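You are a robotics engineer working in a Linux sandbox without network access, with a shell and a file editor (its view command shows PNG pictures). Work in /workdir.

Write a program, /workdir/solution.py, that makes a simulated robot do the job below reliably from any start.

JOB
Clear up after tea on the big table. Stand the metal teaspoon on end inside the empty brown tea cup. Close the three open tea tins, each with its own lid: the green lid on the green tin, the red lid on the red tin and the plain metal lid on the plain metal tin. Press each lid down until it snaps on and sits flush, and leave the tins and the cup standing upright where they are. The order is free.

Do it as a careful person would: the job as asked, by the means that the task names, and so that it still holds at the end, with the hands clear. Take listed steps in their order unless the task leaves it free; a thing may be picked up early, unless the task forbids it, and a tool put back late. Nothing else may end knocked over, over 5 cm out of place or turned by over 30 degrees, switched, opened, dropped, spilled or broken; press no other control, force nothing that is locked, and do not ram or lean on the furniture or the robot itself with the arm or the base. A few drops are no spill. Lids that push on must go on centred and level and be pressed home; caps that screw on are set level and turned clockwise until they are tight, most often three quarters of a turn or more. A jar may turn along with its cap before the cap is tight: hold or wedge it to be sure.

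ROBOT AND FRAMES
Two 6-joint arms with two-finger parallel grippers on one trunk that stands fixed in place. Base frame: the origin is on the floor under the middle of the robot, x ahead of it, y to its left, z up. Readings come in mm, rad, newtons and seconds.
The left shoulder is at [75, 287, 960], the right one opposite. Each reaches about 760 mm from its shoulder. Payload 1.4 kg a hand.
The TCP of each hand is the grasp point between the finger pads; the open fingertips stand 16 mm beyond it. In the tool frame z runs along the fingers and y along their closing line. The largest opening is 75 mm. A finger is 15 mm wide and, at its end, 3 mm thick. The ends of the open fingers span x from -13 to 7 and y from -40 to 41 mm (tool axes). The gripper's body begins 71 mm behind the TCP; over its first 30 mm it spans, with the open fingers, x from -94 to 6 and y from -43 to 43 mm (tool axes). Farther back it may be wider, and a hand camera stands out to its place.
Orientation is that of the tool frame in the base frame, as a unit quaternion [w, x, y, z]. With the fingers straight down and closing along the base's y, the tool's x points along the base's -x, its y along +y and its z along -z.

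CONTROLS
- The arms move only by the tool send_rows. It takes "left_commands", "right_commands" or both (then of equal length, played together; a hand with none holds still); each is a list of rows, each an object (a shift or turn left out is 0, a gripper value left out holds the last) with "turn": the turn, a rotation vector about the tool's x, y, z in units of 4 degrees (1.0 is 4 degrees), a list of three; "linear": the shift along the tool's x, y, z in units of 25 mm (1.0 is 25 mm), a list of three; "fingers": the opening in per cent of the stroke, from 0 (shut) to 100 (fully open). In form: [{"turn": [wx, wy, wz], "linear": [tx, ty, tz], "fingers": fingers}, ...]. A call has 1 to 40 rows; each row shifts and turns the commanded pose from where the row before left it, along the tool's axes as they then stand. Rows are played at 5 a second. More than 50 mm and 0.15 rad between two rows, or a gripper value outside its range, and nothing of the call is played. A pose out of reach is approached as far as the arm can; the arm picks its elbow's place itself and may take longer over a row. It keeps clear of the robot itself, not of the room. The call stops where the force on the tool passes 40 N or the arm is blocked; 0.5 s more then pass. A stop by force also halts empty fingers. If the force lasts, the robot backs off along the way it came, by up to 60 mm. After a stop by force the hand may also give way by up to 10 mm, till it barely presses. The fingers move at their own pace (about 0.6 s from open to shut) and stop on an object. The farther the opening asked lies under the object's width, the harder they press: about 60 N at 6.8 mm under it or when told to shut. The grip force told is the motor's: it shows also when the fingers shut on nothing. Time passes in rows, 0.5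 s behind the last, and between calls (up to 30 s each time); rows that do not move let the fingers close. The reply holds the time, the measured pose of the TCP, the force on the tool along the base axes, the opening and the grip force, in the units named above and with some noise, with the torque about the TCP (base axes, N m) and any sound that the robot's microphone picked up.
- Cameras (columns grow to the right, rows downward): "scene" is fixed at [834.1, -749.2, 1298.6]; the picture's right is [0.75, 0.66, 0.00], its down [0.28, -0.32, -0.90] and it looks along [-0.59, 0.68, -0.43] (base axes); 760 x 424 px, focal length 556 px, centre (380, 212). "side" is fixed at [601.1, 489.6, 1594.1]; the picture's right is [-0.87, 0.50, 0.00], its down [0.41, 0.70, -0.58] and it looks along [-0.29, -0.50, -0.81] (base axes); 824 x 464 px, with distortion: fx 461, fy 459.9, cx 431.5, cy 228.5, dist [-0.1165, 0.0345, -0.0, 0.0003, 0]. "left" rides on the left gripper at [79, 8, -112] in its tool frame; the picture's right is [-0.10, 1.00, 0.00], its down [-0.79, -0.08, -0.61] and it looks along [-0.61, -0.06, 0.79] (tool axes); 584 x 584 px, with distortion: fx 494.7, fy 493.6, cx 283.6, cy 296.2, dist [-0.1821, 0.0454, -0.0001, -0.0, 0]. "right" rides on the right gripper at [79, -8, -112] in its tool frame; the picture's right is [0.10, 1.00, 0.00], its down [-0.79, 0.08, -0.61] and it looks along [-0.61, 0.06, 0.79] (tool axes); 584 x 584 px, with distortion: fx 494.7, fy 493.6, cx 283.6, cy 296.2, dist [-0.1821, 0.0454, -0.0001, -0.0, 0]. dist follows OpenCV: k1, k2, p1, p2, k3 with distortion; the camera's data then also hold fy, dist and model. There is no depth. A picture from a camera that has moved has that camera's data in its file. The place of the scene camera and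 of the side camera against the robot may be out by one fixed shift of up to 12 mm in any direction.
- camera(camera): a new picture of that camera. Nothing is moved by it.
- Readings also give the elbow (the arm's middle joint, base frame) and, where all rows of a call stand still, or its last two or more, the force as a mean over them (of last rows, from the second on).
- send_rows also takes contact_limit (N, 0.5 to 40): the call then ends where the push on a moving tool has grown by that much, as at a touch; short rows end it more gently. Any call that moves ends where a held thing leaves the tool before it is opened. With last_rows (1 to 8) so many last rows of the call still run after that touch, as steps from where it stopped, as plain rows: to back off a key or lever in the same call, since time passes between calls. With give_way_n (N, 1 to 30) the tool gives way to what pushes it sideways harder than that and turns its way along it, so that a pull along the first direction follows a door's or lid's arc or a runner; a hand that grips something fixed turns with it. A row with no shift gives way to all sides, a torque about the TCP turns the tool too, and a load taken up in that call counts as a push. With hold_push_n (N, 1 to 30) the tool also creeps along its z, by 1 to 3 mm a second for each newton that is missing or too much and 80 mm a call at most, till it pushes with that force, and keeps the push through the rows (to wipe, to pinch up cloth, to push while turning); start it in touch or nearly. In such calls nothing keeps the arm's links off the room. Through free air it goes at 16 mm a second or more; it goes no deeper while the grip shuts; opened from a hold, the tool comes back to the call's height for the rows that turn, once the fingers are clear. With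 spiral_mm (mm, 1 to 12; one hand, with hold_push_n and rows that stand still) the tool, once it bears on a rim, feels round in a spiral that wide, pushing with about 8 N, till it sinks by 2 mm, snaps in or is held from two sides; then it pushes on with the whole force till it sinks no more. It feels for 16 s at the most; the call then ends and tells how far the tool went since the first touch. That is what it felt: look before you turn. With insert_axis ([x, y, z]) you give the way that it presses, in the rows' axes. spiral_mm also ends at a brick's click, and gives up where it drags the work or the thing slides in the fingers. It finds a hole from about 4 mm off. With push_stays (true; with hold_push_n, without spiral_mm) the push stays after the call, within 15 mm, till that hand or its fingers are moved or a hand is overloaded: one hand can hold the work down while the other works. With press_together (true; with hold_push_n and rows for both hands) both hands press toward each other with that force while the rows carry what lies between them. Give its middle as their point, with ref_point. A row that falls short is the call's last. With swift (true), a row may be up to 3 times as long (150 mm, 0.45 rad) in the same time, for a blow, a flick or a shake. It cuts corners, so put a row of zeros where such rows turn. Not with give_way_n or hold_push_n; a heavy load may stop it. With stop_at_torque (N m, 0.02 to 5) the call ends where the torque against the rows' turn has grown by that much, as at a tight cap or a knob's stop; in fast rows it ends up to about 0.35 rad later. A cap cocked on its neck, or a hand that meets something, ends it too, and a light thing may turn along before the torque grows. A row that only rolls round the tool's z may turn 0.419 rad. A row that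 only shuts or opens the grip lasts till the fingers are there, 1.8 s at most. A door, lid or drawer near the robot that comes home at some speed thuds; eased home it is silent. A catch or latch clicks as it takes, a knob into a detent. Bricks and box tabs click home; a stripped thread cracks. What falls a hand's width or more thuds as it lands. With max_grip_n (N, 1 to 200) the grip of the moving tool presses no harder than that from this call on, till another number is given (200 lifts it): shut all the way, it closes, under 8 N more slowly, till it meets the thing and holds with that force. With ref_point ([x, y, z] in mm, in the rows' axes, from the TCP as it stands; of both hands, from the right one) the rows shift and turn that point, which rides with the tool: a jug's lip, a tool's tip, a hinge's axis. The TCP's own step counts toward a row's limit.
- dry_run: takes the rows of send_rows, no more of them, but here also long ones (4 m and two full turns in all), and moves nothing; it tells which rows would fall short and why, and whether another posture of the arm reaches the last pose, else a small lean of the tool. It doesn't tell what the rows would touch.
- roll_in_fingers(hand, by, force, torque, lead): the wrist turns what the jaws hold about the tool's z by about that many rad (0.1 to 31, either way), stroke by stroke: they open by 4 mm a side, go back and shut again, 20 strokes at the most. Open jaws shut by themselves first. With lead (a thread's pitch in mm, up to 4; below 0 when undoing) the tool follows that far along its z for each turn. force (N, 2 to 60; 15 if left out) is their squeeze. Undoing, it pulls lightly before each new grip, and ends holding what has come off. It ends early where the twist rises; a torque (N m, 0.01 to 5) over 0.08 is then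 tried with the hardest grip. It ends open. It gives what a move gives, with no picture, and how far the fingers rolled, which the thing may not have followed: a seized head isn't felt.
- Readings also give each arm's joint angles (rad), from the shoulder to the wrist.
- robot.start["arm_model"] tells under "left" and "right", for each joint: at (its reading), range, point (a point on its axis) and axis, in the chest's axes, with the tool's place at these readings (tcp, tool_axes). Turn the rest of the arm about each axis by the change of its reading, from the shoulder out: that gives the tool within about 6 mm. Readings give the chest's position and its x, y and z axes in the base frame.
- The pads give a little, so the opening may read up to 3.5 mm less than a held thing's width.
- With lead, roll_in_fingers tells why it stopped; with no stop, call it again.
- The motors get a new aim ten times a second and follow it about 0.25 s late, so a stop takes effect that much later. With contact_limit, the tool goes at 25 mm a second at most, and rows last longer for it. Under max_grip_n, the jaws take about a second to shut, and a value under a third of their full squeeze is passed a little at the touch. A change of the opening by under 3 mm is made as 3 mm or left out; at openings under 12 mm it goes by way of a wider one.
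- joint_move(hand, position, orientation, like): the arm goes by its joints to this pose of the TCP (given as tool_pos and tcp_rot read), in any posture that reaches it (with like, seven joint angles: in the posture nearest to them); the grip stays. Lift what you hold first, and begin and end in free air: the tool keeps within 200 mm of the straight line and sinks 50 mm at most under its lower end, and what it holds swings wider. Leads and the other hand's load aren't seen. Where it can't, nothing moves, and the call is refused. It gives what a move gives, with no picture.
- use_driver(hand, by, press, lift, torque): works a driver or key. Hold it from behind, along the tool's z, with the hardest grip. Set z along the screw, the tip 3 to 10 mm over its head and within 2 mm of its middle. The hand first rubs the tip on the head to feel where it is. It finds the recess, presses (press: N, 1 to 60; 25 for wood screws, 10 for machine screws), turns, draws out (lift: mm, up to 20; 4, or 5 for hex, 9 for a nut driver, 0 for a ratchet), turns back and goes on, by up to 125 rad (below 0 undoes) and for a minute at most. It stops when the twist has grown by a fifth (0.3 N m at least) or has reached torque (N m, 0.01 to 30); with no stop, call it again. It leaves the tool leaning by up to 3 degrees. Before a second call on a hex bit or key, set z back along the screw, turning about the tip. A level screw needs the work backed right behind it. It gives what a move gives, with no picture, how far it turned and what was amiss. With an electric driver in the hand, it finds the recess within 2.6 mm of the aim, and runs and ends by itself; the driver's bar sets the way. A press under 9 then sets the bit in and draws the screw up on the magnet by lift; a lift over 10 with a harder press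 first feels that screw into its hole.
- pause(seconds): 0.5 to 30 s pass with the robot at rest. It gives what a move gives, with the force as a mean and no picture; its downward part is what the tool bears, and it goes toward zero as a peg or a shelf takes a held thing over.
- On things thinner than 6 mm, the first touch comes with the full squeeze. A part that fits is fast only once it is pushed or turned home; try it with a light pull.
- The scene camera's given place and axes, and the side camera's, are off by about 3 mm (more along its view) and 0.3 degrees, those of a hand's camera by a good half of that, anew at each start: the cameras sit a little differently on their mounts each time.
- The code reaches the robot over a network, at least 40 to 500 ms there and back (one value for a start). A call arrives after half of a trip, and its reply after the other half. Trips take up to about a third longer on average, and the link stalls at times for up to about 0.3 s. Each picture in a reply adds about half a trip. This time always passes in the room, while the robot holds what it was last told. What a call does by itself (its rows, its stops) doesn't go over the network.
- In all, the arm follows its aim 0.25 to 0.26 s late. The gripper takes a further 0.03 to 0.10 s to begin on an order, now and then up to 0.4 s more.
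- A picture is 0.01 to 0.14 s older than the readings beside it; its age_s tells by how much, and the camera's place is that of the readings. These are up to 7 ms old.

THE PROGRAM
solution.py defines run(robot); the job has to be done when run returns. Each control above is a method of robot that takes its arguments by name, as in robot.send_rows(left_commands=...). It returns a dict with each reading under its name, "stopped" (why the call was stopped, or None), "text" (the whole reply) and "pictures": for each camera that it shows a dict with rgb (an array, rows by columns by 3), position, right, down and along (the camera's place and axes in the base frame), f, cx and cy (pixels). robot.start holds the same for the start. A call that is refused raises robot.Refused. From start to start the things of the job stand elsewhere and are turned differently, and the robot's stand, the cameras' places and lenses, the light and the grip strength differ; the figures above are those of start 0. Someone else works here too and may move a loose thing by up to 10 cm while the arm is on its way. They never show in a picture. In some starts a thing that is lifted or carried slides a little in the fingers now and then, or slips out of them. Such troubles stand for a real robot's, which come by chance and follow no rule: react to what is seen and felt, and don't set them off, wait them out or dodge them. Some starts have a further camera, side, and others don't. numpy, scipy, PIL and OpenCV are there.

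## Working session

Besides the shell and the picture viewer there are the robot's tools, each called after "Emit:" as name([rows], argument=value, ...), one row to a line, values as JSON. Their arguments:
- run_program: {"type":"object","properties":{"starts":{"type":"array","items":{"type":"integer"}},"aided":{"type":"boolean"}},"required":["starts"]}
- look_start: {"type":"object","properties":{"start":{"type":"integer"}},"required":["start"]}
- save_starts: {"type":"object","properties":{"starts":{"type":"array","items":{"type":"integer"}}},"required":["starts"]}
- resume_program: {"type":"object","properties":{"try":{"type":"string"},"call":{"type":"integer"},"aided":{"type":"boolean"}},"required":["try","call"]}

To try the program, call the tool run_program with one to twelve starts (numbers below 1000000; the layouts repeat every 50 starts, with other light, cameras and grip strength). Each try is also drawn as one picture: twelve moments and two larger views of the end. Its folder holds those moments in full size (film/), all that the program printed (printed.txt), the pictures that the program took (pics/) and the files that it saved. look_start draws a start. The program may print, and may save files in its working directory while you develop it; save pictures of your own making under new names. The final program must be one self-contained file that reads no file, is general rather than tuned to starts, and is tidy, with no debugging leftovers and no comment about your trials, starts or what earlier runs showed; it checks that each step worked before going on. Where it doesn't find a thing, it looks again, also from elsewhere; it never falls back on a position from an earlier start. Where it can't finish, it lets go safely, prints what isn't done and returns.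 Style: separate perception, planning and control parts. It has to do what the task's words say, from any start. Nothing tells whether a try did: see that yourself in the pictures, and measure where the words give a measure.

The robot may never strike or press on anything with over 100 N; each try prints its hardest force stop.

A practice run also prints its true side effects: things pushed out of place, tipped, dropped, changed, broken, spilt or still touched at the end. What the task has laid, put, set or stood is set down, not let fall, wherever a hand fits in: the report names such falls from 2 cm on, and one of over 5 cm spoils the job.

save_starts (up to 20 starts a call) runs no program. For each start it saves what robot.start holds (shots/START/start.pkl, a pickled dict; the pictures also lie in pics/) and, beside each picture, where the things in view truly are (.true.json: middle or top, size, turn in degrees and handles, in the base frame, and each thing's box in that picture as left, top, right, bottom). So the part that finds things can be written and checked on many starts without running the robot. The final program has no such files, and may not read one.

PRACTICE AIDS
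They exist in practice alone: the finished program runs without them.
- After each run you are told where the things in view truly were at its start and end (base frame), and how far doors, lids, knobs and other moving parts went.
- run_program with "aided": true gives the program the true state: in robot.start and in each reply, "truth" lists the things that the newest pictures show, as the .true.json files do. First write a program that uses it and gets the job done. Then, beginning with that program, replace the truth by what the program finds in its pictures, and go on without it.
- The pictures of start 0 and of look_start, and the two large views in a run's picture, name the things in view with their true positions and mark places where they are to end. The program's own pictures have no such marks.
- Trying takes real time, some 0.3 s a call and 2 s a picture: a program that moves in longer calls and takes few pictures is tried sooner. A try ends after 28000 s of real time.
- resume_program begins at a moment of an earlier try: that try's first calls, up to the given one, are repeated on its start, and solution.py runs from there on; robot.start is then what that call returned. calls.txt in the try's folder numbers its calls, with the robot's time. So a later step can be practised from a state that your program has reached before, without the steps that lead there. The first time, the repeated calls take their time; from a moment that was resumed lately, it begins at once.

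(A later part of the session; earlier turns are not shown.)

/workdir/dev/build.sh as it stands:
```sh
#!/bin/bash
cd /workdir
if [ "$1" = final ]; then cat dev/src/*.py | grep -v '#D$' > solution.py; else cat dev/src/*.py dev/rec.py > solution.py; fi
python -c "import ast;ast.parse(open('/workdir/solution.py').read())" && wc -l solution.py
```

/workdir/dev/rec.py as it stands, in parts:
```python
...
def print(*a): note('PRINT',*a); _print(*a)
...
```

```bash
cd /workdir && cat dev/src/22_fit.py dev/src/24_find.py dev/src/26_scene.py
```

```text
# ============================================================ perception: shapes and their fit

@dataclass(frozen=True)
class Round:
    """A round thing, placed by the middle of its top. Its circles are (radius, depth below the top).

    Rims show all the way round from above, bands on the near side only; a wall joins two circles.
    Its colour is read on the circles of its skin.
    """
    height: float
    radius: float
    rims: tuple
    bands: tuple
    walls: tuple
    skin: tuple
    least_score: float = 0.68

    def outline(self, axes, toward):
        """The edges shown to an eye that lies at toward from it: points and their tangents."""
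        axis = axes[:, 2]
        front = unit(across(toward, axis))
        side = np.cross(axis, front)
        above, away = toward @ axis, max(toward @ front, 1e-6)
        points, tangents = [], []
        for number, (radius, depth) in enumerate(self.rims + self.bands):
            if number < len(self.rims) and above + depth > 0.06 * away:
                angles = np.linspace(-np.pi, np.pi, 60, endpoint=False)
            else:
                angles = np.linspace(-0.88, 0.88, 24) * np.arccos(min(radius / away, 1.0))
            out = np.outer(np.cos(angles), front) + np.outer(np.sin(angles), side)
            points.append(radius * out - depth * axis)
            tangents.append(np.cross(axis, out))
        for (r0, d0), (r1, d1) in self.walls:
            cosine = (r0 - (r1 - r0) / (d1 - d0) * (above + d0)) / away
            for sign in (-1, 1) if abs(cosine) < 1 else ():
                out = cosine * front + sign * np.sqrt(1 - cosine ** 2) * side
                line = np.linspace(r0 * out - d0 * axis, r1 * out - d1 * axis, max(4, int((d1 - d0) / 3.5)))
                points.append(line)
                tangents.append(np.tile(unit(line[1] - line[0]), (len(line), 1)))
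        return np.vstack(points), np.vstack(tangents)

    def hull(self):
        ring = self.radius * circle(UP, 24)
        return np.vstack([ring, ring - self.height * UP])


def closed(tin, lid):
    """The shape of a tin with its lid pressed home."""
    def lowered(circles):
        return tuple((radius, depth + LID_RISE) for radius, depth in circles)

    return Round(tin.height + LID_RISE, lid.radius, lid.rims, lid.bands + lowered(tin.bands[2:]),
                 lid.walls + (lowered(tin.walls[-1]),), lowered(tin.skin))


@dataclass(frozen=True)
class Teaspoon:
    """The spoon as it lies, placed by the point of the table under its middle; x runs toward the bowl."""
    end_height: float
    neck_height: float
    bowl_height: float

    END, NECK, BOWL, TIP = -70.0, 20.0, 47.5, 70.0

    def spine(self, x):
        """Points on the middle line of the handle."""
        return np.stack([x, 0 * x, np.interp(x, (self.END, self.NECK), (self.end_height, self.neck_height))], axis=-1)

    def lines(self):
        """The two sides of the handle, its end, and the bowl's rim."""
        x = np.linspace(self.END + 4, self.NECK, 24)
        half = np.outer(np.interp(x, (self.END, self.END + 22, self.NECK), (4.3, 4.3, 2.0)), [0, 1, 0])
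        end = np.array([[self.END + 1, y, self.end_height] for y in (-1.5, 1.5)])
        angles = np.linspace(-2.7, 2.7, 30)
        bowl = np.stack([self.BOWL + (self.TIP - self.BOWL) * np.cos(angles),
                         14 * np.sin(angles) * (1 - 0.12 * np.cos(angles)), self.bowl_height + 0 * angles], axis=1)
        return [self.spine(x) + half, self.spine(x) - half, end, bowl]

    def outline(self, axes, toward):
        lines = [line @ axes.T for line in self.lines()]
        return np.vstack(lines), np.vstack([unit(np.gradient(line, axis=0)) for line in lines])

    def hull(self):
        return self.outline(np.eye(3), UP)[0][::3]

    def surround(self):
        """Points on the table about a centimetre outside the outline."""
        x = np.linspace(self.END, self.TIP, 15)
        half = np.interp(x, (self.END, self.NECK, self.BOWL, self.TIP), (13, 13, 24, 18))
        ends = list(product((self.END - 10, self.TIP + 12), (-5, 0, 5), [4]))
        return np.vstack([np.column_stack([x, side * half, 4 + 0 * x]) for side in (-1, 1)] + [ends])


CADDY_LID = Round(28.0, 37.4, rims=((36.75, 0.2),), bands=((37.4, 27.0),), walls=(((37.4, 3.0), (37.4, 26.0)),),
                  skin=((10, 0), (20, 0), (30, 0), (37, 8), (37, 18)), least_score=0.75)
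METAL_LID = Round(28.0, 36.5, rims=((35.5, 0.2),), bands=((36.5, 27.2),), walls=(((36.5, 3.0), (36.5, 26.0)),),
                  skin=((10, 0), (20, 0), (30, 0)))
CADDY = Round(109.0, 36.0, rims=((33.6, 0.2),), bands=((33.6, 23.2), (35.9, 24.1), (35.9, 26.1)),
              walls=(((33.6, 3.0), (33.6, 20.0)), ((35.9, 31.0), (35.9, 102.0))),
              skin=((36, 31), (36, 40), (36, 50), (36, 60), (36, 68)))
METAL_TIN = Round(131.0, 36.0, rims=((32.6, 0.2),), bands=((32.7, 23.7), (35.8, 31.3), (35.8, 124.0)),
                  walls=(((32.7, 3.0), (32.7, 20.0)), ((35.8, 38.0), (35.8, 118.0))),
                  skin=((36, 40), (36, 55), (36, 70), (36, 85)))
CUP = Round(78.0, 34.0, rims=((33.8, 0.0), (29.6, 0.0)), bands=((33.5, 4.2), (33.5, 8.2)),
            walls=(((33.5, 12.0), (31.4, 52.0)),), skin=((10, 0), (20, 0), (32, 20), (31, 35)))
SPOON, UPTURNED_SPOON = Teaspoon(2.0, 13.0, 11.5), Teaspoon(22.0, 2.0, 3.5)
LID_RISE = 4.0


@dataclass
class Fix:
    """A fitted pose: how well the edges match, what part of them is in view, and the covariance."""
    pos: np.ndarray
    axes: np.ndarray
    score: float
    seen: float
    spread: np.ndarray

    @property
    def axis(self):
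        return self.axes[:, 2]


def standing(pos, axis=UP):
    return Pose(pos, np.column_stack(square_to(axis) + (axis,)))


def edges_near(view, points, tangents, reach):
    """For each point: its pixel and normal, and the places and strengths of the edges along the normal."""
    pixels = view.project(points)
    along = unit(view.project(points + 0.3 * tangents) - pixels)
    normals = along[:, ::-1] * [1, -1]
    steps = np.arange(-reach - 2, reach + 3)
    grid = (pixels[:, None, None] + np.linspace(-3, 3, 5)[:, None, None] * along[:, None, None]
            + steps[:, None] * normals[:, None, None])
    profile = view.colours(grid).mean(axis=1)
    slope = length(profile[:, 2:] - profile[:, :-2]) / 2
    free = view.sees(grid[:, 2])[:, 2:-2]
    before, here, after = slope[:, :-2], slope[:, 1:-1], slope[:, 2:]
    peak = (here > before) & (here >= after) & free
    places = steps[2:-2] + peak * 0.5 * (before - after) / np.minimum(before - 2 * here + after, -1e-6)
    return pixels, normals, places, peak * here ** 2 / (here ** 2 + 1.5 ** 2), free[:, reach]


def fit(view, shape, guess, slack, lean, spin=0.1 * DEG, reaches=(14, 8, 5, 3)):
    """Move a shape, by about slack, lean and spin at most, until its outline lies on the picture's edges."""
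    prior = np.diag(np.r_[np.broadcast_to(slack, 3), lean, lean, spin] ** -2.0)
    change = np.zeros(6)
    for reach in reaches:
        pos = guess.pos + change[:3]
        points, tangents = shape.outline(guess.axes @ turn_by(change[3:]), view.eye - pos)
        pixels, normals, places, strengths, free = edges_near(view, pos + points, tangents, reach)
        moves = list(np.eye(3)) + [np.cross(hinge, points) for hinge in guess.axes.T]
        slopes = np.stack([np.sum((view.project(pos + points + 0.01 * move) - pixels) * normals, axis=1) / 0.01
                           for move in moves], axis=1)
        step = np.zeros(6)
        for blur in np.geomspace(reach / 2, max(reach / 5, 0.7), 6):
            weights = strengths * np.exp(-0.5 * ((places - (slopes @ step)[:, None]) / blur) ** 2)
            weights /= (weights.sum(axis=1, keepdims=True) + 0.15) * 4 * max(blur, 1.0) ** 2
            normal = slopes.T @ (slopes * weights.sum(axis=1)[:, None]) + prior
            step = np.linalg.solve(normal, slopes.T @ (weights * places).sum(axis=1) - prior @ change)
        change += step
    hits = (strengths * np.exp(-0.5 * ((places - (slopes @ step)[:, None]) / 1.2) ** 2)).max(axis=1)
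    return Fix(guess.pos + change[:3], guess.axes @ turn_by(change[3:]), hits[free].sum() / (free.sum() + 3),
               free.mean(), np.linalg.inv(normal))


# ============================================================ perception: finding things

SEARCHED = (200.0, 720.0), (-560.0, 560.0)
MAP_STEP = 2.0
MAP_X, MAP_Y = np.mgrid[-24:25, -24:25] * MAP_STEP


def from_above(view, height):
    """The picture laid flat on a level plane: its points, their colours, and which of them are in view."""
    xs, ys = (np.arange(low, high, MAP_STEP) for low, high in SEARCHED)
    grid = np.stack(np.meshgrid(xs, ys, [height], indexing="ij"), axis=-1)[:, :, 0]
    pixels = view.project(grid)
    return grid, view.colours(pixels), view.sees(pixels)


def ring_kernel(radius, width):
    ring = np.exp(-0.5 * ((np.hypot(MAP_X, MAP_Y) - radius) / width) ** 2)
    return ring / ring.sum()


def peaks(response, least, count):
    """Where the highest peaks of a map lie, as indices."""
    found = zip(*np.nonzero((response == maximum_filter(response, 15)) & (response > least)))
    return sorted(found, key=lambda index: -response[index])[:count]


def hue_of(lab):
    return np.degrees(np.arctan2(lab[..., 2], lab[..., 1]))


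def usual_hue(view):
    """The hue of most of the colourful part of a picture, which is that of the table's wood."""
    lab = view.lab[view.free > 0][::15]
    chroma = length(lab[:, 1:])
    return np.median(hue_of(lab[chroma >= np.median(chroma)]))


def ring_places(view, shape):
    """Places where a ring of the size of a shape's top shows at the height of that top."""
    grid, lab, free = from_above(view, TABLE + shape.height)
    gx, gy = (cv2.Sobel(lab, cv2.CV_32F, *order) / 8 for order in ((0, 1), (1, 0)))
    weight = cv2.erode(free.astype(np.float32), None) / (np.sum(gx ** 2 + gy ** 2, axis=-1) + 1.5 ** 2)
    lines = np.sum(gx ** 2 - gy ** 2, axis=-1) * weight, np.sum(2 * gx * gy, axis=-1) * weight
    twice = 2 * np.arctan2(MAP_Y, MAP_X)
    rings = [ring_kernel(scale * shape.rims[0][0], 1.5) for scale in (0.92, 1.0, 1.08)]
    response = np.max([cv2.filter2D(lines[0], -1, ring * np.cos(twice))
                       + cv2.filter2D(lines[1], -1, ring * np.sin(twice)) for ring in rings], axis=0)
    return [grid[peak] for peak in peaks(response, 0.25, 7)]


def skin_colours(view, shape, fix):
    """Lightness, chroma and hue (in degrees) of the parts of a fitted thing that tell its colour."""
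    out = circle(fix.axis, 36)
    facing = out @ unit(across(view.eye - fix.pos, fix.axis)) > 0.4
    points = np.vstack([radius * out[facing | (depth == 0)] - depth * fix.axis for radius, depth in shape.skin])
    pixels = view.project(fix.pos + points)
    lab = view.colours(pixels)[view.sees(pixels)]
    return lab[:, 0], length(lab[:, 1:]), hue_of(lab)


def looks_like(name, view, shape, fix):
    """Whether a fitted thing has the colours of the thing of that name."""
    light, chroma, hue = skin_colours(view, shape, fix)
    if len(light) < 12:
        return False
    green = np.mean((hue > 104) & (chroma > 14))
    red = np.mean((hue > 0) & (hue < 50) & (chroma > 28))
    most = 0.5 if name.endswith("lid") else 0.06
    if name == "green tin" and np.mean((hue > usual_hue(view) + 17) & (chroma > 14)) > 0.3:
        return True
    if name.startswith("green"):
        return green > max(most, 3 * red)
    if name.startswith("red"):
        return red > max(most, 3 * green)
    if name == "cup":
        return np.median(light) < 32 and 25 < np.median(hue) < 80
    return np.median(light) > 20 and max(green, red) < 1.2 * most


def find_round_things(view, shapes):
    """Names and fixes of the named shapes that stand in a picture taken from well above them."""
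    found = []
    for shape in dict.fromkeys(shapes.values()):
        for place in ring_places(view, shape):
            fix = fit(view, shape, standing(place), 25.0, 4 * DEG)
            if fix.score > shape.least_score and fix.seen > 0.45 and abs(fix.pos[2] - place[2]) < 35:
                found += [(name, fix) for name in shapes
                          if shapes[name] is shape and looks_like(name, view, shape, fix)]
    return found


def best_fit(view, shape, guesses, *freedom):
    return max((fit(view, shape, guess, *freedom) for guess in guesses), key=lambda fix: fix.score)


def find_spoons(view):
    """What may be the spoon lying on the table, as (evidence, fix): a grey blob and line with wood all round."""
    grid, lab, free = from_above(view, TABLE + SPOON.bowl_height)
    if free.sum() < 100:
        return []
    wood = max(np.percentile(lab[..., 2][free], 70), 8.0)
    wood_hue = np.median(hue_of(lab[free & (lab[..., 2] >= min(0.8 * wood, lab[..., 2][free].max()))]))

    def greyness(colours):
        return np.clip(1 - colours[..., 2] / wood, 0, 1)

    def handle_contrast(shape, places, turns):
        spine = shape.spine(np.linspace(SPOON.END + 5, SPOON.NECK - 5, 16))
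        lanes = spine + np.array([[0, 0, 0], [0, -10, 0], [0, 10, 0]])[:, None]
        pixels = view.project(places[:, None] + np.einsum("tij,lpj->ltpi", turns, lanes))
        middle, left, right = greyness(view.colours(pixels))
        return np.mean(np.clip(middle - np.maximum(left, right), -0.1, 0.3) * view.sees(pixels[0]), axis=1)

    def wood_round(fix):
        pixels = view.project(fix.pos + SPOON.surround() @ fix.axes.T)
        colours = view.colours(pixels)[view.sees(pixels)]
        return np.sum((colours[:, 2] > 0.45 * wood) & (np.abs(hue_of(colours) - wood_hue) < 12)) / max(len(colours), 1)

    grey = np.where(free, greyness(lab), 0.3).astype(np.float32)
    blobs = cv2.filter2D(grey, -1, ring_kernel(0, 7.0) - ring_kernel(29, 3.0))
    turns = np.array([rot_z(yaw) for yaw in np.arange(0, 360, 1.5) * DEG])
    found = []
    for peak, shape in product(peaks(blobs, 0.22, 16), (SPOON, UPTURNED_SPOON)):
        places = grid[peak] - turns @ [SPOON.BOWL, 0, SPOON.bowl_height]
        best = np.argmax(handle_contrast(shape, places, turns))
        guesses = [Pose(places[best] + turns[best] @ [x, 0, 0], turns[best]) for x in (-7, 0, 7)]
        fix = best_fit(view, shape, guesses, (8.0, 8.0, 1.0), 0.5 * DEG, 4 * DEG, (8, 5, 3, 3))
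        if fix.seen > 0.75:
            contrast = blobs[peak] + handle_contrast(shape, fix.pos[None], fix.axes[None])[0]
            found.append((fix.score + wood_round(fix) + 0.6 * contrast - 0.04 * (shape is not SPOON), fix))
            fix.shape = shape  #D
    return found


def find_close_by(view, name, shape, top):
    """The fix of a standing thing that a close picture shows within some millimetres of top, or None."""
    guesses = [standing(top + [x, y, 0]) for x, y in product((-12, -4, 4, 12), repeat=2)]
    fix = best_fit(view, shape, guesses, (8.0, 8.0, 4.0), 1.5 * DEG)
    return fix if fix.score > 0.5 and fix.seen > 0.3 and looks_like(name, view, shape, fix) else None


def find_spoon_close_by(view, spoon):
    """The fix of the spoon if a close picture shows it lying within some millimetres of that pose, or None."""
    guesses = [Pose(spoon.pos + spoon.axes @ [x, y, 0], spoon.axes) for x, y in product((-5, 5), (-8, -4, 0, 4, 8))]
    fixes = [best_fit(view, shape, guesses, (5.0, 5.0, 1.0), 0.5 * DEG, 2 * DEG) for shape in (SPOON, UPTURNED_SPOON)]
    fix = max(fixes, key=lambda fix: fix.score)
    note('  spoon close', fix.pos - spoon.pos, fix.score, fix.seen)  #D
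    return fix if fix.score > 0.33 else None


def handle_shows(view, rim):
    """Whether a thin line, the spoon's handle, rises out of the cup and over its rim, at any place and slant."""
    at, skew, lean = np.array(list(product(range(0, 360, 3), range(-40, 41, 10), range(14, 44, 6)))).T * DEG
    rests = rim + 28 * np.column_stack([np.cos(at), np.sin(at), 0 * at])
    slants = np.column_stack([np.sin(lean) * np.cos(at + skew), np.sin(lean) * np.sin(at + skew), np.cos(lean)])
    sideways = np.cross(slants, unit(view.eye - rests))
    lines = rests[:, None] + np.arange(-24, 46, 3)[:, None] * slants[:, None]
    pixels = view.project(lines + np.multiply.outer([0, -5, 5], unit(sideways))[:, :, None])
    middle, *sides = view.colours(pixels)
    contrast = length(middle - np.clip(middle, np.minimum(*sides), np.maximum(*sides))) * view.sees(pixels).all(axis=0)
    note('  handle', float(np.median(contrast[length(sideways) > 0.35], axis=1).max()))  #D
    return np.median(contrast[length(sideways) > 0.35], axis=1).max() > 10


def cup_has_gone(before, after, rim):
    """Whether the light table shows in a fixed camera's later picture where the dark cup stood."""
    inside = np.vstack([radius * circle(UP, 12) - depth * UP for radius, depth in product((12, 24), (0, 15, 30, 45))])
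    pixels = before.project(rim + inside)
    change = after.colours(pixels) - before.colours(pixels)
    note('  cup change', np.mean((change[:, 0] > 12) & (change[:, 2] > 8) & before.sees(pixels)))  #D
    return np.mean((change[:, 0] > 12) & (change[:, 2] > 8) & before.sees(pixels)) > 0.08


def find_in_hand(view, shape, held):
    """The pose in the tool frame of a held lid, which may have slid or turned from held, or None."""
    guesses = [view.hand.then(Pose(held.pos + [x, 0, z], rot_y(turn * DEG) @ held.axes))
               for x, z, turn in product((-6, 0, 6), (-6, 0, 6), (-12, 0, 12))]
    fix = best_fit(view, shape, guesses, 5.0, 6 * DEG)
    return view.hand.inverse().then(fix) if fix.score > 0.5 else None


# ============================================================ perception: the scene

class Sighting:
    """A standing thing as one picture shows it, kept in the camera's own frame."""

    def __init__(self, name, view, shape, fix):
        self.name, self.view, self.shape, self.seen, self.score = name, view, shape, fix.seen, fix.score
        self.top, self.axis = (fix.pos - view.eye) @ view.axes, fix.axis @ view.axes
        range_doubt = np.r_[0.008 * (fix.pos - view.eye), 0.0, 0.0]
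        spread = fix.spread[:5, :5] + np.outer(range_doubt, range_doubt) + np.diag([0.8] * 3 + [0.4 * DEG] * 2) ** 2
        self.whiten = np.linalg.inv(np.linalg.cholesky(spread[2:, 2:]))
        self.gain = spread[:2, 2:] @ np.linalg.inv(spread[2:, 2:])

    def measure(self):
        """Its top if it stands upright on the table, and by how many sigmas the picture says otherwise."""
        top, axis = self.view.eye + self.view.axes @ self.top, self.view.axes @ self.axis
        amiss = np.array([top[2] - TABLE - self.shape.height, axis[0], axis[1]])
        return np.append(top[:2] - self.gain @ amiss, TABLE + self.shape.height), self.whiten @ amiss

    def trust(self):
        return self.seen * (self.score - 0.45) / (1 + (length(self.measure()[1]) / 3) ** 2)


def softened(amiss, tolerance):
    """Rows of residuals, shrunk so that a row far beyond the tolerance hardly counts (Cauchy's loss)."""
    ratio = np.maximum(np.sum(amiss ** 2, axis=1, keepdims=True) / tolerance ** 2, 1e-9)
    return (amiss * np.sqrt(np.log1p(ratio) / ratio)).ravel()


def calibrate(models, sightings):
    """Find the arms' errors with which things stand upright on the table and stay put between pictures."""
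    sure = [s for s in sightings if s.seen > 0.55]
    views = {s.view for s in sure}
    pairs = []
    for late, sighting in enumerate(sure):
        pairs += [(early, late) for early in range(late) if sure[early].name == sighting.name][-2:]

    def residuals(errors, tolerance):
        for model, own in zip(models, errors.reshape(len(models), -1)):
            model.errors = own
        for view in views:
            view.place()
        tops, amiss = np.reshape([s.measure() for s in sure], (-1, 2, 3)).transpose(1, 0, 2)
        moved = np.reshape([tops[a] - tops[b] for a, b in pairs], (-1, 3))[:, :2] / 2.0
        strains = [model.strain() for model in models]
        return np.concatenate(strains + [softened(amiss, tolerance), softened(moved, tolerance)])

    errors = np.concatenate([model.errors for model in models])
    scale = np.tile([DEG] * 6 + [3.0] * 3, len(models))
    for tolerance in (8.0, 2.0):
        errors = least_squares(residuals, errors, x_scale=scale, ftol=1e-4, args=(tolerance,)).x
    residuals(errors, 2.0)
    for sighting in sightings:
        sighting.view.place()


class Scene:
    """What is known of the table: where the top of each round thing, and the spoon, were last seen."""

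    SPOON_EVIDENCE = 1.92

    def __init__(self, models):
        self.models = models
        self.shapes = {"green lid": CADDY_LID, "red lid": CADDY_LID, "metal lid": METAL_LID,
                       "green tin": CADDY, "red tin": CADDY, "metal tin": METAL_TIN, "cup": CUP}
        self.sightings = []
        self.places, self.trust = {}, {}
        self.spoon = None
        self.table_axes = np.eye(3)

    def take_in(self, views):
        """Learn from pictures taken from above; gives the names of the things found in them."""
        fresh = [Sighting(name, view, self.shapes[name], fix)
                 for view in views for name, fix in find_round_things(view, self.shapes)]
        found = self.add(fresh)
        for view in views:
            view.place()
        spoons = [(evidence - self.doubt(fix.pos), fix) for view in views for evidence, fix in find_spoons(view)]
        evidence, spoon = max(spoons, key=lambda entry: entry[0], default=(0.0, None))
        if evidence > self.SPOON_EVIDENCE:
            self.spoon = spoon
            found.add("spoon")
        return found

    def doubt(self, place):
        """What speaks against the spoon lying there: other things stand far back, and it is not moved far."""
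        far_back = self.depth(place) > self.back() + 80
        far_off = self.spoon is not None and length(place - self.spoon.pos) > 130
        return 0.15 * far_back + 0.15 * far_off

    def add(self, fresh):
        """Calibrate anew and note where things stand; of two sightings at odds, the more trusted one counts."""
        self.sightings += fresh
        calibrate(self.models, self.sightings)
        found = set()
        for sighting in sorted(fresh, key=Sighting.trust, reverse=True):
            name, (top, amiss) = sighting.name, sighting.measure()
            too_far = length(top - self.places.get(name, top)) > 150
            rivals = [other for other, place in self.places.items() if other != name and length((place - top)[:2]) < 45]
            if name in found or length(amiss) > 5 or too_far or any(self.trust[r] > sighting.trust() for r in rivals):
                continue
            for rival in rivals:
                self.forget(rival)
            self.places[name], self.trust[name] = top, sighting.trust()
            found.add(name)
        return found

    def confirm(self, view, name):
        """The exact fix of a thing in a close picture, or None if it is not where it was."""
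        shape = self.shapes[name]
        fix = find_close_by(view, name, shape, self.places[name])
        if fix is None:
            return None
        sighting = Sighting(name, view, shape, fix)
        self.add([sighting])
        view.place()
        return fit(view, shape, standing(sighting.measure()[0]), (3.0, 3.0, 1.5), 0.5 * DEG, reaches=(8, 5, 3))

    def place_of(self, name):
        if name == "spoon":
            return self.spoon.pos if self.spoon else None
        return self.places.get(name)

    def forget(self, name):
        if name == "spoon":
            self.spoon = None
        self.places.pop(name, None)

    def put_together(self, lid, tin):
        self.shapes[tin] = closed(self.shapes[tin], self.shapes.pop(lid))
        self.places[tin] = self.places[tin] + LID_RISE * UP
        self.forget(lid)

    def square_up(self):
        """Take the table's near edge to run along the row in which the lids lie."""
        lids = np.array([top for name, top in self.places.items() if name.endswith("lid")])
        if len(lids) > 1:
            self.table_axes = rot_z(min(np.arange(-70, 71) * DEG, key=lambda yaw: np.ptp(lids @ heading(yaw))))

    def depth(self, points):
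        """How far points lie toward the table's far side."""
        return points @ self.table_axes[:, 0]

    def back(self):
        """The depth up to which the table is taken to hold nothing but the things of the job."""
        tall = [self.depth(top) for name, top in self.places.items() if not name.endswith("lid")]
        return np.median(tall or SEARCHED[0])

    def spots_near(self, place, yaws, feet):
        """Poses near a place, nearest first, in which a thing's feet lie where things have been seen standing."""
        seen = np.vstack([s.measure()[0] + 30 * circle(UP, 8) for s in self.sightings if length(s.measure()[1]) < 3])
        table = cv2.convexHull(seen[:, :2].astype(np.float32))
        shifts = sorted(product(range(-120, 121, 30), range(-200, 201, 50), [0]), key=np.linalg.norm)
        for shift, yaw in product(shifts, yaws):
            pose = Pose(place + self.table_axes @ shift, rot_z(yaw))
            if all(cv2.pointPolygonTest(table, (x, y), False) > 0 for x, y, _ in pose.apply(feet)):
                yield pose

    def posts(self, *but):
        """The things as upright cylinders: rows of x, y, radius and the top's height."""
        rows = [(*top[:2], self.shapes[name].radius, top[2]) for name, top in self.places.items() if name not in but]
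        if self.spoon and "spoon" not in but:
            rows += [(*(self.spoon.pos + x * self.spoon.axes[:, 0])[:2], radius, TABLE + 14)
                     for x, radius in ((-60, 10), (-40, 10), (-20, 10), (0, 10), (20, 10), (40, 15), (55, 15))]
        return np.array(rows).reshape(-1, 4)
```

```bash
cd /workdir && cat dev/rec.py; cut -c1-220 runs/032_start146/calls.txt | sed -n 95,135p
```

```text
import pickle as _pk, traceback as _tb
np.set_printoptions(precision=1, suppress=True, linewidth=200, legacy='1.25')
def note(*a):
    s=' '.join(f'{x:.2f}' if isinstance(x,float) else str(x) for x in a)
    REC.notes.append(f'[{len(REC.log)-1}] '+s); REC.log.append(('note',{}, {},s)) if False else None
class _Rec:
    def __init__(s, robot):
        s._r = robot; s.start = robot.start; s.Refused = robot.Refused; s.log = [('start', {}, robot.start, '')]; s.tag=''; s.notes=[]
    def __getattr__(s, name):
        fn = getattr(s._r, name)
        def call(**k):
            r = fn(**k)
            c = dict(r)
            if c.get('pictures'):
                c['pictures'] = {n: {**p, 'rgb': cv2.imencode('.png', p['rgb'])[1]} for n, p in c['pictures'].items()}
            s.log.append((name, k, c, s.tag))
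            if r.get('stopped') or r.get('heard'): note('!!', r.get('stopped'), r.get('heard'))
            return r
        return call
_run = run
_print = print
def print(*a): note('PRINT',*a); _print(*a)
def run(robot):
    global REC
    REC = r = _Rec(robot)
    try: _run(r)
    except Exception:
        note(_tb.format_exc()); raise
    finally:
        _pk.dump(r.log, open('log.pkl', 'wb')); open('notes.txt','w').write('\n'.join(r.notes)+'\n')
95 160.1 s send_rows
96 160.2 s camera
97 162.8 s send_rows
98 166.4 s send_rows
99 166.5 s camera
100 168.6 s send_rows
101 169.6 s send_rows
102 170.5 s send_rows
103 171.5 s send_rows
104 174.9 s send_rows
105 175.9 s send_rows
106 175.9 s camera
107 177.3 s send_rows
108 179.1 s send_rows
109 183.3 s send_rows
110 183.3 s camera
111 185.7 s send_rows
112 186.7 s send_rows
113 187.7 s send_rows
114 187.8 s camera
115 189.3 s send_rows
116 190.3 s send_rows
117 191.3 s send_rows
118 192.2 s send_rows
119 193.2 s send_rows
120 194.2 s send_rows
121 195.2 s send_rows
122 196.2 s send_rows
123 197.1 s send_rows
124 198.1 s send_rows
125 199.1 s send_rows
126 201.5 s send_rows
127 202.7 s send_rows
128 203.8 s send_rows
129 205.1 s send_rows
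130 206.3 s send_rows
131 208.0 s send_rows
132 209.6 s send_rows
133 210.5 s send_rows
134 211.7 s send_rows
135 213.9 s send_rows
```

```bash
cd /workdir && cat dev/ends.py | head -30; cat > dev/sheet.py <<'EOF'
import sys, cv2, numpy as np
out, cols, size = sys.argv[1], int(sys.argv[2]), int(sys.argv[3])
ims=[]
for p in sys.argv[4:]:
    im=cv2.imread(p); h,w=im.shape[:2]; s=size/max(h,w)
    im=cv2.resize(im,(int(w*s),int(h*s)),interpolation=cv2.INTER_AREA)
    c=np.zeros((size,size,3),np.uint8); c[:im.shape[0],:im.shape[1]]=im
    cv2.putText(c,p.split('/')[-1],(4,16),0,0.5,(255,255,0),1); ims.append(c)
while len(ims)%cols: ims.append(np.zeros_like(ims[0]))
cv2.imwrite(out,np.vstack([np.hstack(ims[i:i+cols]) for i in range(0,len(ims),cols)]))
EOF
P=runs/032_start146/pics; python dev/sheet.py /tmp/a.png 3 440 $P/121_left.png $P/129_left.png $P/134_left.png $P/138_left.png $P/163_left.png $P/165_left.png; cut -c1-100 runs/032_start146/calls.txt | sed -n 135,170p | tr '\n' ';'; cat dev/logs.py | head -30
```

```text
import sys,glob,cv2,numpy as np
out=sys.argv[1]; runs=sys.argv[2:]
ims=[]
for r in runs:
    f=sorted(glob.glob(r+'/film/*.png'))[-1]
    im=cv2.imread(f); im=cv2.resize(im,(640,357),interpolation=cv2.INTER_AREA)
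    cv2.putText(im,r.split('start')[-1],(5,25),0,0.9,(0,255,255),2); ims.append(im)
while len(ims)%2: ims.append(ims[0]*0)
cv2.imwrite(out,np.vstack([np.hstack(ims[i:i+2]) for i in range(0,len(ims),2)]))
135 213.9 s send_rows;136 214.0 s camera;137 219.4 s send_rows;138 219.5 s camera;139 225.5 s send_rows;140 225.5 s camera;141 226.4 s camera;142 227.9 s send_rows;143 232.5 s send_rows;144 232.6 s camera;145 233.7 s send_rows;146 234.7 s send_rows;147 237.1 s send_rows;148 238.0 s send_rows;149 239.0 s send_rows;150 240.2 s send_rows;151 242.0 s send_rows;152 247.8 s send_rows;153 252.8 s send_rows;154 253.7 s send_rows;155 253.8 s camera;156 256.6 s send_rows;157 257.6 s send_rows;158 258.6 s send_rows;159 259.6 s send_rows;160 261.1 s send_rows;161 262.1 s send_rows;162 263.1 s send_rows;163 264.7 s send_rows;164 267.3 s send_rows;165 267.4 s camera;166 273.4 s send_rows;import pickle, cv2, numpy as np
def readlog(path):
    L=pickle.load(open(path,'rb'))
    for name,k,r,tag in L:
        for n,p in (r.get('pictures') or {}).items():
            if p['rgb'].ndim<3 or p['rgb'].shape[-1]!=3: p['rgb']=cv2.imdecode(p['rgb'],cv2.IMREAD_UNCHANGED)
    return L
def shots(path):
    """(tag, camera, picture, last reading, truth)"""
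    out=[]
    for name,k,r,tag in readlog(path):
        if 'time_s' in r and 'left_tool_pos' in r: last=r
        for n,p in (r.get('pictures') or {}).items(): out.append((tag if name!='start' else 'start',n,p,last,r.get('truth')))
    return out
def sheet(imgs,cols,size,path):
    T=[cv2.resize(np.ascontiguousarray(i),size,interpolation=cv2.INTER_AREA) for i in imgs]
    while len(T)%cols: T.append(np.zeros_like(T[0]))
    cv2.imwrite(path,np.vstack([np.hstack(T[i:i+cols]) for i in range(0,len(T),cols)])[...,::-1])
```

View /tmp/a.png

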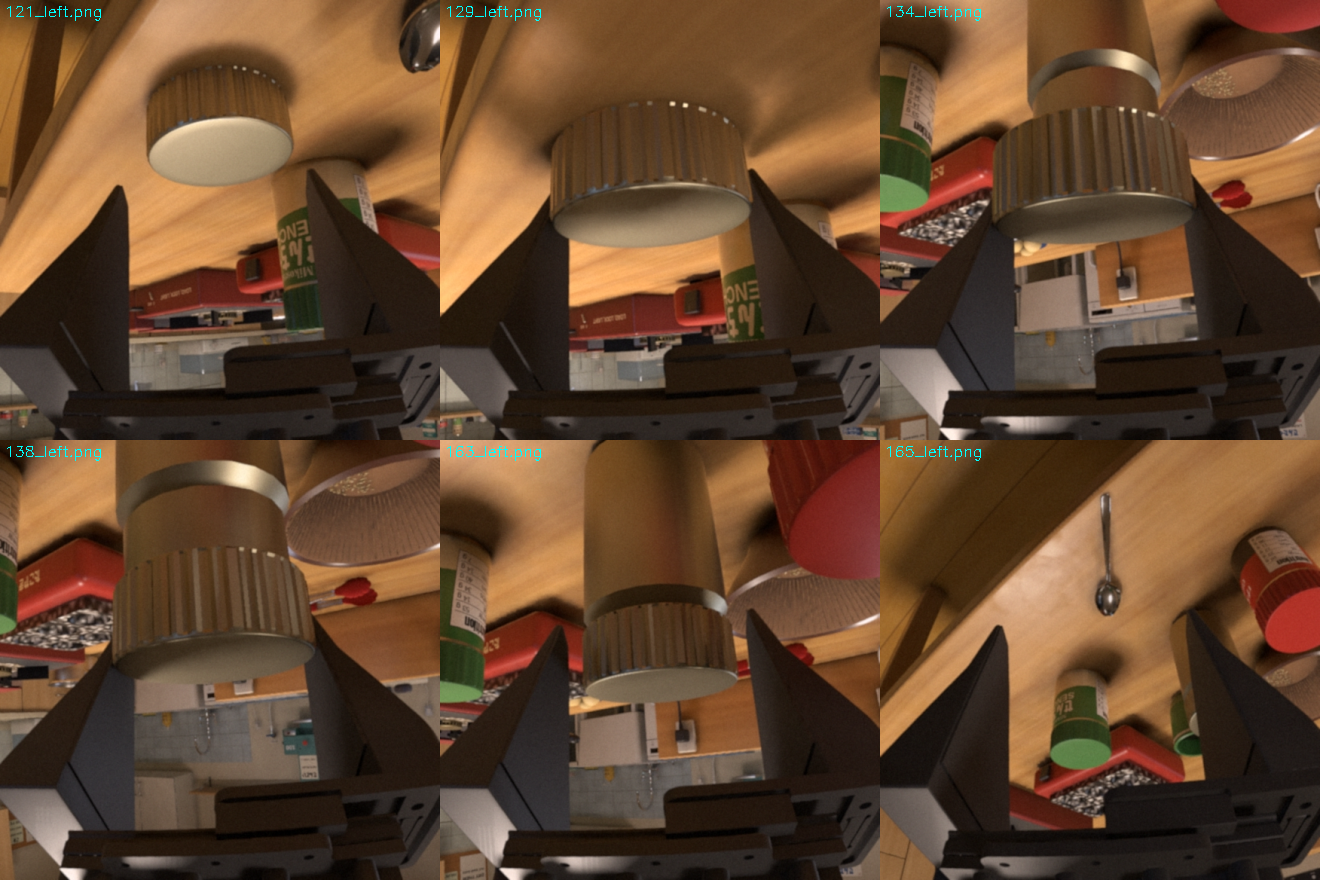

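```bash
cd /workdir && bash dev/build.sh
```

```text
1788 solution.py
```

Emit:
run_program(starts=[146,219], aided=true)

```text
start 146: the program ran to its end; ended at 334 s after 202 calls; force stops 0; side effects: none; picture: runs/033_start146/film.png
truly, at the start (base frame, mm): tea caddy middle [560.0, -148.0, 794.0], turned -78.0 degrees; tea caddy middle [546.0, 135.0, 794.0], turned 15.0 degrees; tea tin middle [585.0, 26.0, 805.0], turned 27.0 degrees; teaspoon middle [435.0, 13.0, 747.0], turned -41.0 degrees; brown tea cup middle [546.0, 350.0, 779.0], turned -17.0 degrees; tea caddy lid middle [450.0, 140.0, 754.0], turned 90.0 degrees; tea caddy lid middle [450.0, -240.0, 754.0], turned 90.0 degrees; tea tin lid middle [440.0, -120.0, 754.0], turned 90.0 degrees
truly, at the end (base frame, mm): tea caddy middle [561.0, -148.0, 794.0], turned -71.0 degrees; tea caddy middle [547.0, 138.0, 794.0], turned 8.0 degrees; tea tin middle [584.0, 27.0, 805.0], turned 26.0 degrees; teaspoon middle [546.0, 377.0, 811.0], turned -72.0 degrees; brown tea cup middle [546.0, 350.0, 779.0], turned -17.0 degrees; tea caddy lid middle [547.0, 138.0, 839.0], turned 82.0 degrees
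truly, parts that move: coffee mill crank turns from 0 (shut) to 360 (open) degrees: -0 at the start, -0 to -0 on the way, -0 at the end; coffee mill drawer slides from 0 (shut) to 70 (open) mm: -0 at the start, -0 to -0 on the way, -0 at the end; pickle press screw turns from 0 (shut) to 2160 (open) degrees: 0 at the start, 0 to 0 on the way, 0 at the end; pickle press spindle slides from 0 (shut) to 121 (open) mm: 0 at the start, 0 to 0 on the way, 0 at the end; pickle press plate slides from 0 (shut) to 25 (open) mm: -0 at the start, -0 to -0 on the way, -0 at the end; takoyaki griddle switch turns from 0 (shut) to 20 (open) degrees: 0 at the start, 0 to 0 on the way, 0 at the end; toaster browning dial turns from 0 (shut) to 250 (open) degrees: 100 at the start, 100 to 100 on the way, 100 at the end
spoon: stopped in row 8 (left hand): the held thing left the tool; the commanded pose is now the measured one
all done

start 219: the program ran to its end; ended at 528 s after 201 calls; force stops 0; side effects: none; picture: runs/033_start219/film.png
truly, at the start (base frame, mm): tea caddy middle [580.0, -225.0, 794.0], turned 17.0 degrees; tea caddy middle [545.0, 13.0, 794.0], turned 107.0 degrees; tea tin middle [582.0, -101.0, 805.0], turned -135.0 degrees; teaspoon middle [432.0, -34.0, 747.0], turned 91.0 degrees; brown tea cup middle [531.0, 259.0, 779.0], turned 153.0 degrees; tea caddy lid middle [450.0, 90.0, 754.0], turned 90.0 degrees; tea caddy lid middle [450.0, -290.0, 754.0], turned 90.0 degrees; tea tin lid middle [440.0, -170.0, 754.0], turned 90.0 degrees
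truly, at the end (base frame, mm): tea caddy middle [578.0, -225.0, 794.0], turned 15.0 degrees; tea caddy middle [542.0, 17.0, 794.0], turned 104.0 degrees; tea tin middle [576.0, -103.0, 805.0], turned -135.0 degrees; teaspoon middle [432.0, -34.0, 747.0], turned 91.0 degrees; brown tea cup middle [531.0, 259.0, 779.0], turned 153.0 degrees; kitchen timer middle [500.0, 785.0, 915.0], turned -180.0 degrees; tea caddy lid middle [578.0, -225.0, 839.0], turned 92.0 degrees
truly, parts that move: coffee mill crank turns from 0 (shut) to 360 (open) degrees: -0 at the start, -0 to -0 on the way, -0 at the end; coffee mill drawer slides from 0 (shut) to 70 (open) mm: -0 at the start, -0 to -0 on the way, -0 at the end; pickle press screw turns from 0 (shut) to 2160 (open) degrees: 0 at the start, 0 to 0 on the way, 0 at the end; pickle press spindle slides from 0 (shut) to 121 (open) mm: 0 at the start, 0 to 0 on the way, 0 at the end; pickle press plate slides from 0 (shut) to 25 (open) mm: -0 at the start, -0 to -0 on the way, -0 at the end; takoyaki griddle switch turns from 0 (shut) to 20 (open) degrees: -0 at the start, -0 to -0 on the way, -0 at the end
spoon: no way to get at the spoon
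spoon: no way to get at the spoon
spoon: no way to get at the spoon
spoon: no way to get at the spoon
spoon: no way to get at the spoon
spoon: no way to get at the spoon
spoon: no way to get at the spoon
spoon: no way to get at the spoon
spoon: no way to get at the spoon
not done: spoon
```

```bash
cd /workdir && grep -v "settle\|hook\|held" runs/033_start146/notes.txt | cut -c1-200 | sed -n 1,75p
```

```text
[21] survey {'green lid': array([ 447., -241.]), 'red lid': array([448., 142.]), 'red tin': array([545., 138.]), 'metal tin': array([585.,  27.]), 'metal lid': array([ 439., -120.]), 'green tin': arra
[21] table 0.00
[23] spot green lid [ 447.9 -241.1  768. ] 0 0
[23] plan green lid right 15.92 (8.647751885660496, 29.999999999999996)
[26] lid [ 449.4 -239.5  768.1] 0.87
[32]   round [-0.1 -0.1  0.6] [-0.4  0.4 -1.3]
[36] tin 15.14 (array([ 558.2, -145.2,  850.1]), 0.78, 0.6)
[39]   tin again [0.2 0.3 0.7] 0.75 0.53
[48]   press 4 [-2.2 -0.8 -8.5]
[49]   press 7 [-1.5 -0.1 -9.9]
[50]   press 10 [ -1.7  -0.4 -10.9]
[51]   press 13 [ -1.8  -0.1 -11.6]
[52]   press 16 [ -2.1   0.3 -12.6]
[53] !! None snap
[53]   press 19 [ -2.9   1.1 -13.6]
[58] closed True (array([ 559.1, -145.4,  854.8]), 0.8104017545893955)
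[61] spot red lid [446.8 141.2 768. ] 0 0
[61] plan red lid left 14.84 (-12.313570661995165, 35.0)
[64] lid [448.7 141.1 770.2] 0.89
[69]   round [ 1.4 -2.4  0.2] [ 1.1 -1.8 -1.5]
[73] tin 16.17 (array([544.8, 138. , 851. ]), 0.73, 0.61)
[77]   tin again [-0.6  0.1  2. ] 0.73 0.52
[85]   press 4 [ -3.9   1.1 -10.4]
[86]   press 7 [ -3.2   1.6 -14.6]
[87]   press 10 [ -2.4   0.2 -15.6]
[88]   press 13 [ -1.2   0.4 -17. ]
[89] !! None snap
[89]   press 16 [ -1.8   0.5 -18.5]
[94] closed True (array([544.5, 141.6, 856.1]), 0.7825410228578624)
[96] spot metal lid [ 436.7 -121.3  768. ] 0 0
[96] plan metal lid left 13.57 (-48.1896439057385, 35.0)
[99] lid [ 436.6 -120.3  771.8] 0.65
[108]   round [-1.5 -0.1  0.4] [-1.5 -0.1 -0.4]
[112] tin 15.09 (array([584.6,  29.4, 872.6]), 0.85, 0.43)
[115]   tin again [-1.   0.1  1. ] 0.80 0.36
[122]   press 4 [ -2.3  -0.4 -11.8]
[123]   press 7 [ -0.6  -1.9 -13.7]
[124]   press 10 [ -0.4  -1.3 -15. ]
[125]   press 13 [  0.1  -1.9 -16.1]
[126]   press 16 [  0.8  -1.8 -17.1]
[127] !! None snap
[127]   press 19 [  5.3  -3.4 -18.1]
[132] closed True (array([582.2,  29. , 877.5]), 0.7890376782141907)
[134] spot spoon [430.3  14.1 739.8] 0 0
[134] plan spoon left 14.57 (SpoonGrip(facing=1, pitch=0.4188790204786391, along=-28.0, roll=0.0), None)
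[136] spot cup [543.3 359.  818. ] 0 0
[137] into cup 14.54 255.00 20.00
[140]   spoon close [ 0.6 -2.7 -0.7] 0.70 1.00
[145] spoon grip 5.80
[146] swing [ 58.3 388.4   4. ]
[148] LOST spoon
[170] survey {'red tin': array([547., 141.]), 'metal tin': array([581.,  32.]), 'green tin': array([ 559., -145.]), 'cup': array([542., 360.])} [428.1  36.4 740.1]
[173] spot spoon [427.5  34.6 739.8] 0 0
[173] plan spoon left 14.53 (SpoonGrip(facing=1, pitch=0.4188790204786391, along=-28.0, roll=0.0), None)
[175] spot cup [542.6 361.6 818. ] 0 0
[176] into cup 14.52 255.00 20.00
[179]   spoon close [-1.  -1.6 -0.3] 0.49 1.00
[184] spoon grip 6.00
[185] swing [ 72.7 244.8   2.3]
[186] carry low [ 0.  0. 15.]
[190]   cup change 0.00
[198] in cup [-0.1  0.1 -1.3] 5.90
[201]   cup seen True
[201]   handle 28.94
[202] PRINT all done
```

```bash
cd /workdir && grep -v "settle\|hook\|held\|press" runs/033_start219/notes.txt | cut -c1-260 | tail -32
```

```text
[134] spot spoon [431.6 -34.1 739.9] 0 0
[137] spot spoon [431.3 -39.8 740. ] 0 0
[137] PRINT spoon: no way to get at the spoon
[140] spot spoon [431.4 -34.2 739.9] 0 0
[143] spot spoon [430.8 -39.6 740. ] 0 0
[146] spot spoon [431.6 -34.1 739.9] 0 0
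[146] PRINT spoon: no way to get at the spoon
[149] spot spoon [431.2 -39.4 740. ] 0 0
[152] spot spoon [427.  -37.1 739.9] 0 0
[155] spot spoon [431.3 -39.3 740. ] 0 0
[155] PRINT spoon: no way to get at the spoon
[158] spot spoon [431.8 -33.8 739.9] 0 0
[161] spot spoon [430.9 -39.2 740. ] 0 0
[164] spot spoon [431.5 -33.6 739.9] 0 0
[164] PRINT spoon: no way to get at the spoon
[167] spot spoon [431.5 -39.1 740. ] 0 0
[170] spot spoon [431.8 -33.8 739.9] 0 0
[173] spot spoon [431.3 -39.3 740. ] 0 0
[173] PRINT spoon: no way to get at the spoon
[176] spot spoon [431.9 -34.  739.9] 0 0
[179] spot spoon [431.2 -39.  740. ] 0 0
[182] spot spoon [431.9 -34.2 739.9] 0 0
[182] PRINT spoon: no way to get at the spoon
[185] spot spoon [431.3 -39.3 740. ] 0 0
[188] spot spoon [432.1 -33.5 739.9] 0 0
[191] spot spoon [431.3 -39.3 740. ] 0 0
[191] PRINT spoon: no way to get at the spoon
[194] spot spoon [431.5 -33.3 739.9] 0 0
[197] spot spoon [432.1 -38.9 740. ] 0 0
[200] spot spoon [432.  -34.  739.9] 0 0
[200] PRINT spoon: no way to get at the spoon
[201] PRINT not done: spoon
```

```bash
cd /workdir && cat > solution.py <<'EOF'
def run(robot):
    print(robot.start["text"][:900])
EOF
cut -c1-100 runs/032_start212/calls.txt | sed -n 128,215p | sed 's/ s send_rows//' | tr '\n' ';'; ls runs/032_start212/pics | grep png | sed -n 28,60p | tr '\n' ' '; cat dev/state.py | head -40
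```

```text
128 262.2;129 266.3;130 266.6 s camera;131 268.3;132 269.6;133 272.4;134 273.8;135 275.1;136 276.5;137 278.6;138 285.1;139 286.3;140 287.6;141 288.8;142 290.9;143 292.2;144 293.5;145 295.2;146 296.8;147 298.9;148 299.9 s joint_move;149 302.6;150 305.1;151 306.4;152 307.8;153 309.9;154 318.5;155 322.2;156 322.6 s camera;157 328.0;158 328.3 s camera;159 329.8 s camera;160 331.7;161 338.2;162 338.6 s camera;163 340.1;164 342.8;165 344.1;166 345.4;167 346.9;168 349.0;169 351.8;170 357.0;171 357.3 s camera;172 360.6;173 361.9;174 364.1;175 365.6;176 367.1;177 369.2;178 370.3 s joint_move;179 372.0;180 379.0;181 379.3 s camera;182 382.9;183 383.3 s camera;184 386.1;185 386.5 s camera;186 389.5;187 389.9 s camera;188 394.4;189 396.1;190 399.1;191 399.5 s camera;192 403.0;193 403.3 s camera;194 406.2;195 406.6 s camera;196 409.5;197 409.9 s camera;198 418.6;199 420.0;200 422.4;201 422.8 s camera;202 426.5;203 426.9 s camera;204 429.7;205 430.1 s camera;206 433.0;207 433.4 s camera;208 437.6;209 439.0;210 441.4;211 441.9 s camera;212 445.4;213 445.7 s camera;214 448.5;215 449.0 s camera;131_left.png 135_left.png 152_left.png 155_right.png 159_right.png 188_left.png 191_left.png 192_scene.png 195_left.png 205_scene.png 216_left.png 218_left.png 220_left.png 222_left.png 227_right.png 229_right.png 231_right.png 233_right.png 238_left.png 240_left.png 242_left.png 244_left.png 248_right.png 251_right.png 253_right.png 255_right.png 259_left.png 262_left.png 264_left.png 268_right.png 270_right.png 272_right.png 275_right.png CP=np.array( [542.9294241688468, -260.7932934153034, 848.0042139459534] )
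CR=np.array( [[-0.8161940258187589, -0.0028119208766432123, 0.5777710665295994], [-0.009723222301366007, 0.9999133945005273, -0.008869185222498369], [-0.5776960889307159, -0.012856772511647812, -0.8161506798592636]] )
MODEL= {'left': {'at': [0.70023, 0.15516, 0.0, 1.54287, 1.44461, 1.5783, 0.69761], 'range': [[-2.58309, 3.01942], [-1.53589, 2.05949], [0.0, 0.0], [0.03491, 3.05433], [-1.53589, 1.53589], [0.03491, 3.10669], [-2.05949, 2.05949]], 'point': [[60.0, 300.0, -40.9], [75.3, 287.1, 0.0], [75.3, 287.1, 0.0], [106.5, 260.8, 260.8], [298.1, 99.3, 289.2], [328.3, 73.9, 215.2], [298.2, 99.6, 179.9]], 'axis': [[0.0, 0.0, -1.0], [0.6444, 0.7647, 0.0], [0.0, 0.0, 0.0], [0.6444, 0.7647, 0.0], [0.6444, 0.7647, 0.0], [0.7647, -0.6444, -0.0011], [-0.004, -0.0065, 1.0]], 'slides': [False, False, False, False, False, False, False], 'tcp': [254.8, 100.5, 48.8], 'tool_axes': [[-1.0, 0.0027, -0.004], [0.0027, 1.0, 0.0065], [0.004, 0.0065, -1.0]]}, 'right': {'at': [-0.69516, 0.0747, 0.0, 1.63677, 1.42524, 1.57865, -0.69132], 'range': [[-2.58309, 3.01942], [-1.53589, 2.05949], [0.0, 0.0], [0.03491, 3.05433], [-1.53589, 1.53589], [0.03491, 3.10669], [-2.05949, 2.05949]], 'point': [[60.0, -300.0, -40.9], [75.4, -312.8, 0.0], [75.4, -312.8, 0.0], [90.5, -325.4, 263.3], [283.3, -486.2, 288.3], [313.9, -511.7, 214.5], [283.5, -486.7, 179.0]], 'axis': [[0.0, 0.0, 1.0], [0.6405, 0.768, 0.0], [0.0, 0.0, 0.0], [0.6405, 0.768, 0.0], [0.6405, 0.768, 0.0], [-0.7679, 0.6405, -0.005], [-0.0012, -0.0092, -1.0]], 'slides': [False, False, False, False, False, False, False], 'tcp': [239.3, -487.8, 48.1], 'tool_axes': [[-1.0, 0.0039, 0.0011], [0.0039, 1.0, -0.0092], [-0.0012, -0.0092, -1.0]]}}
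```

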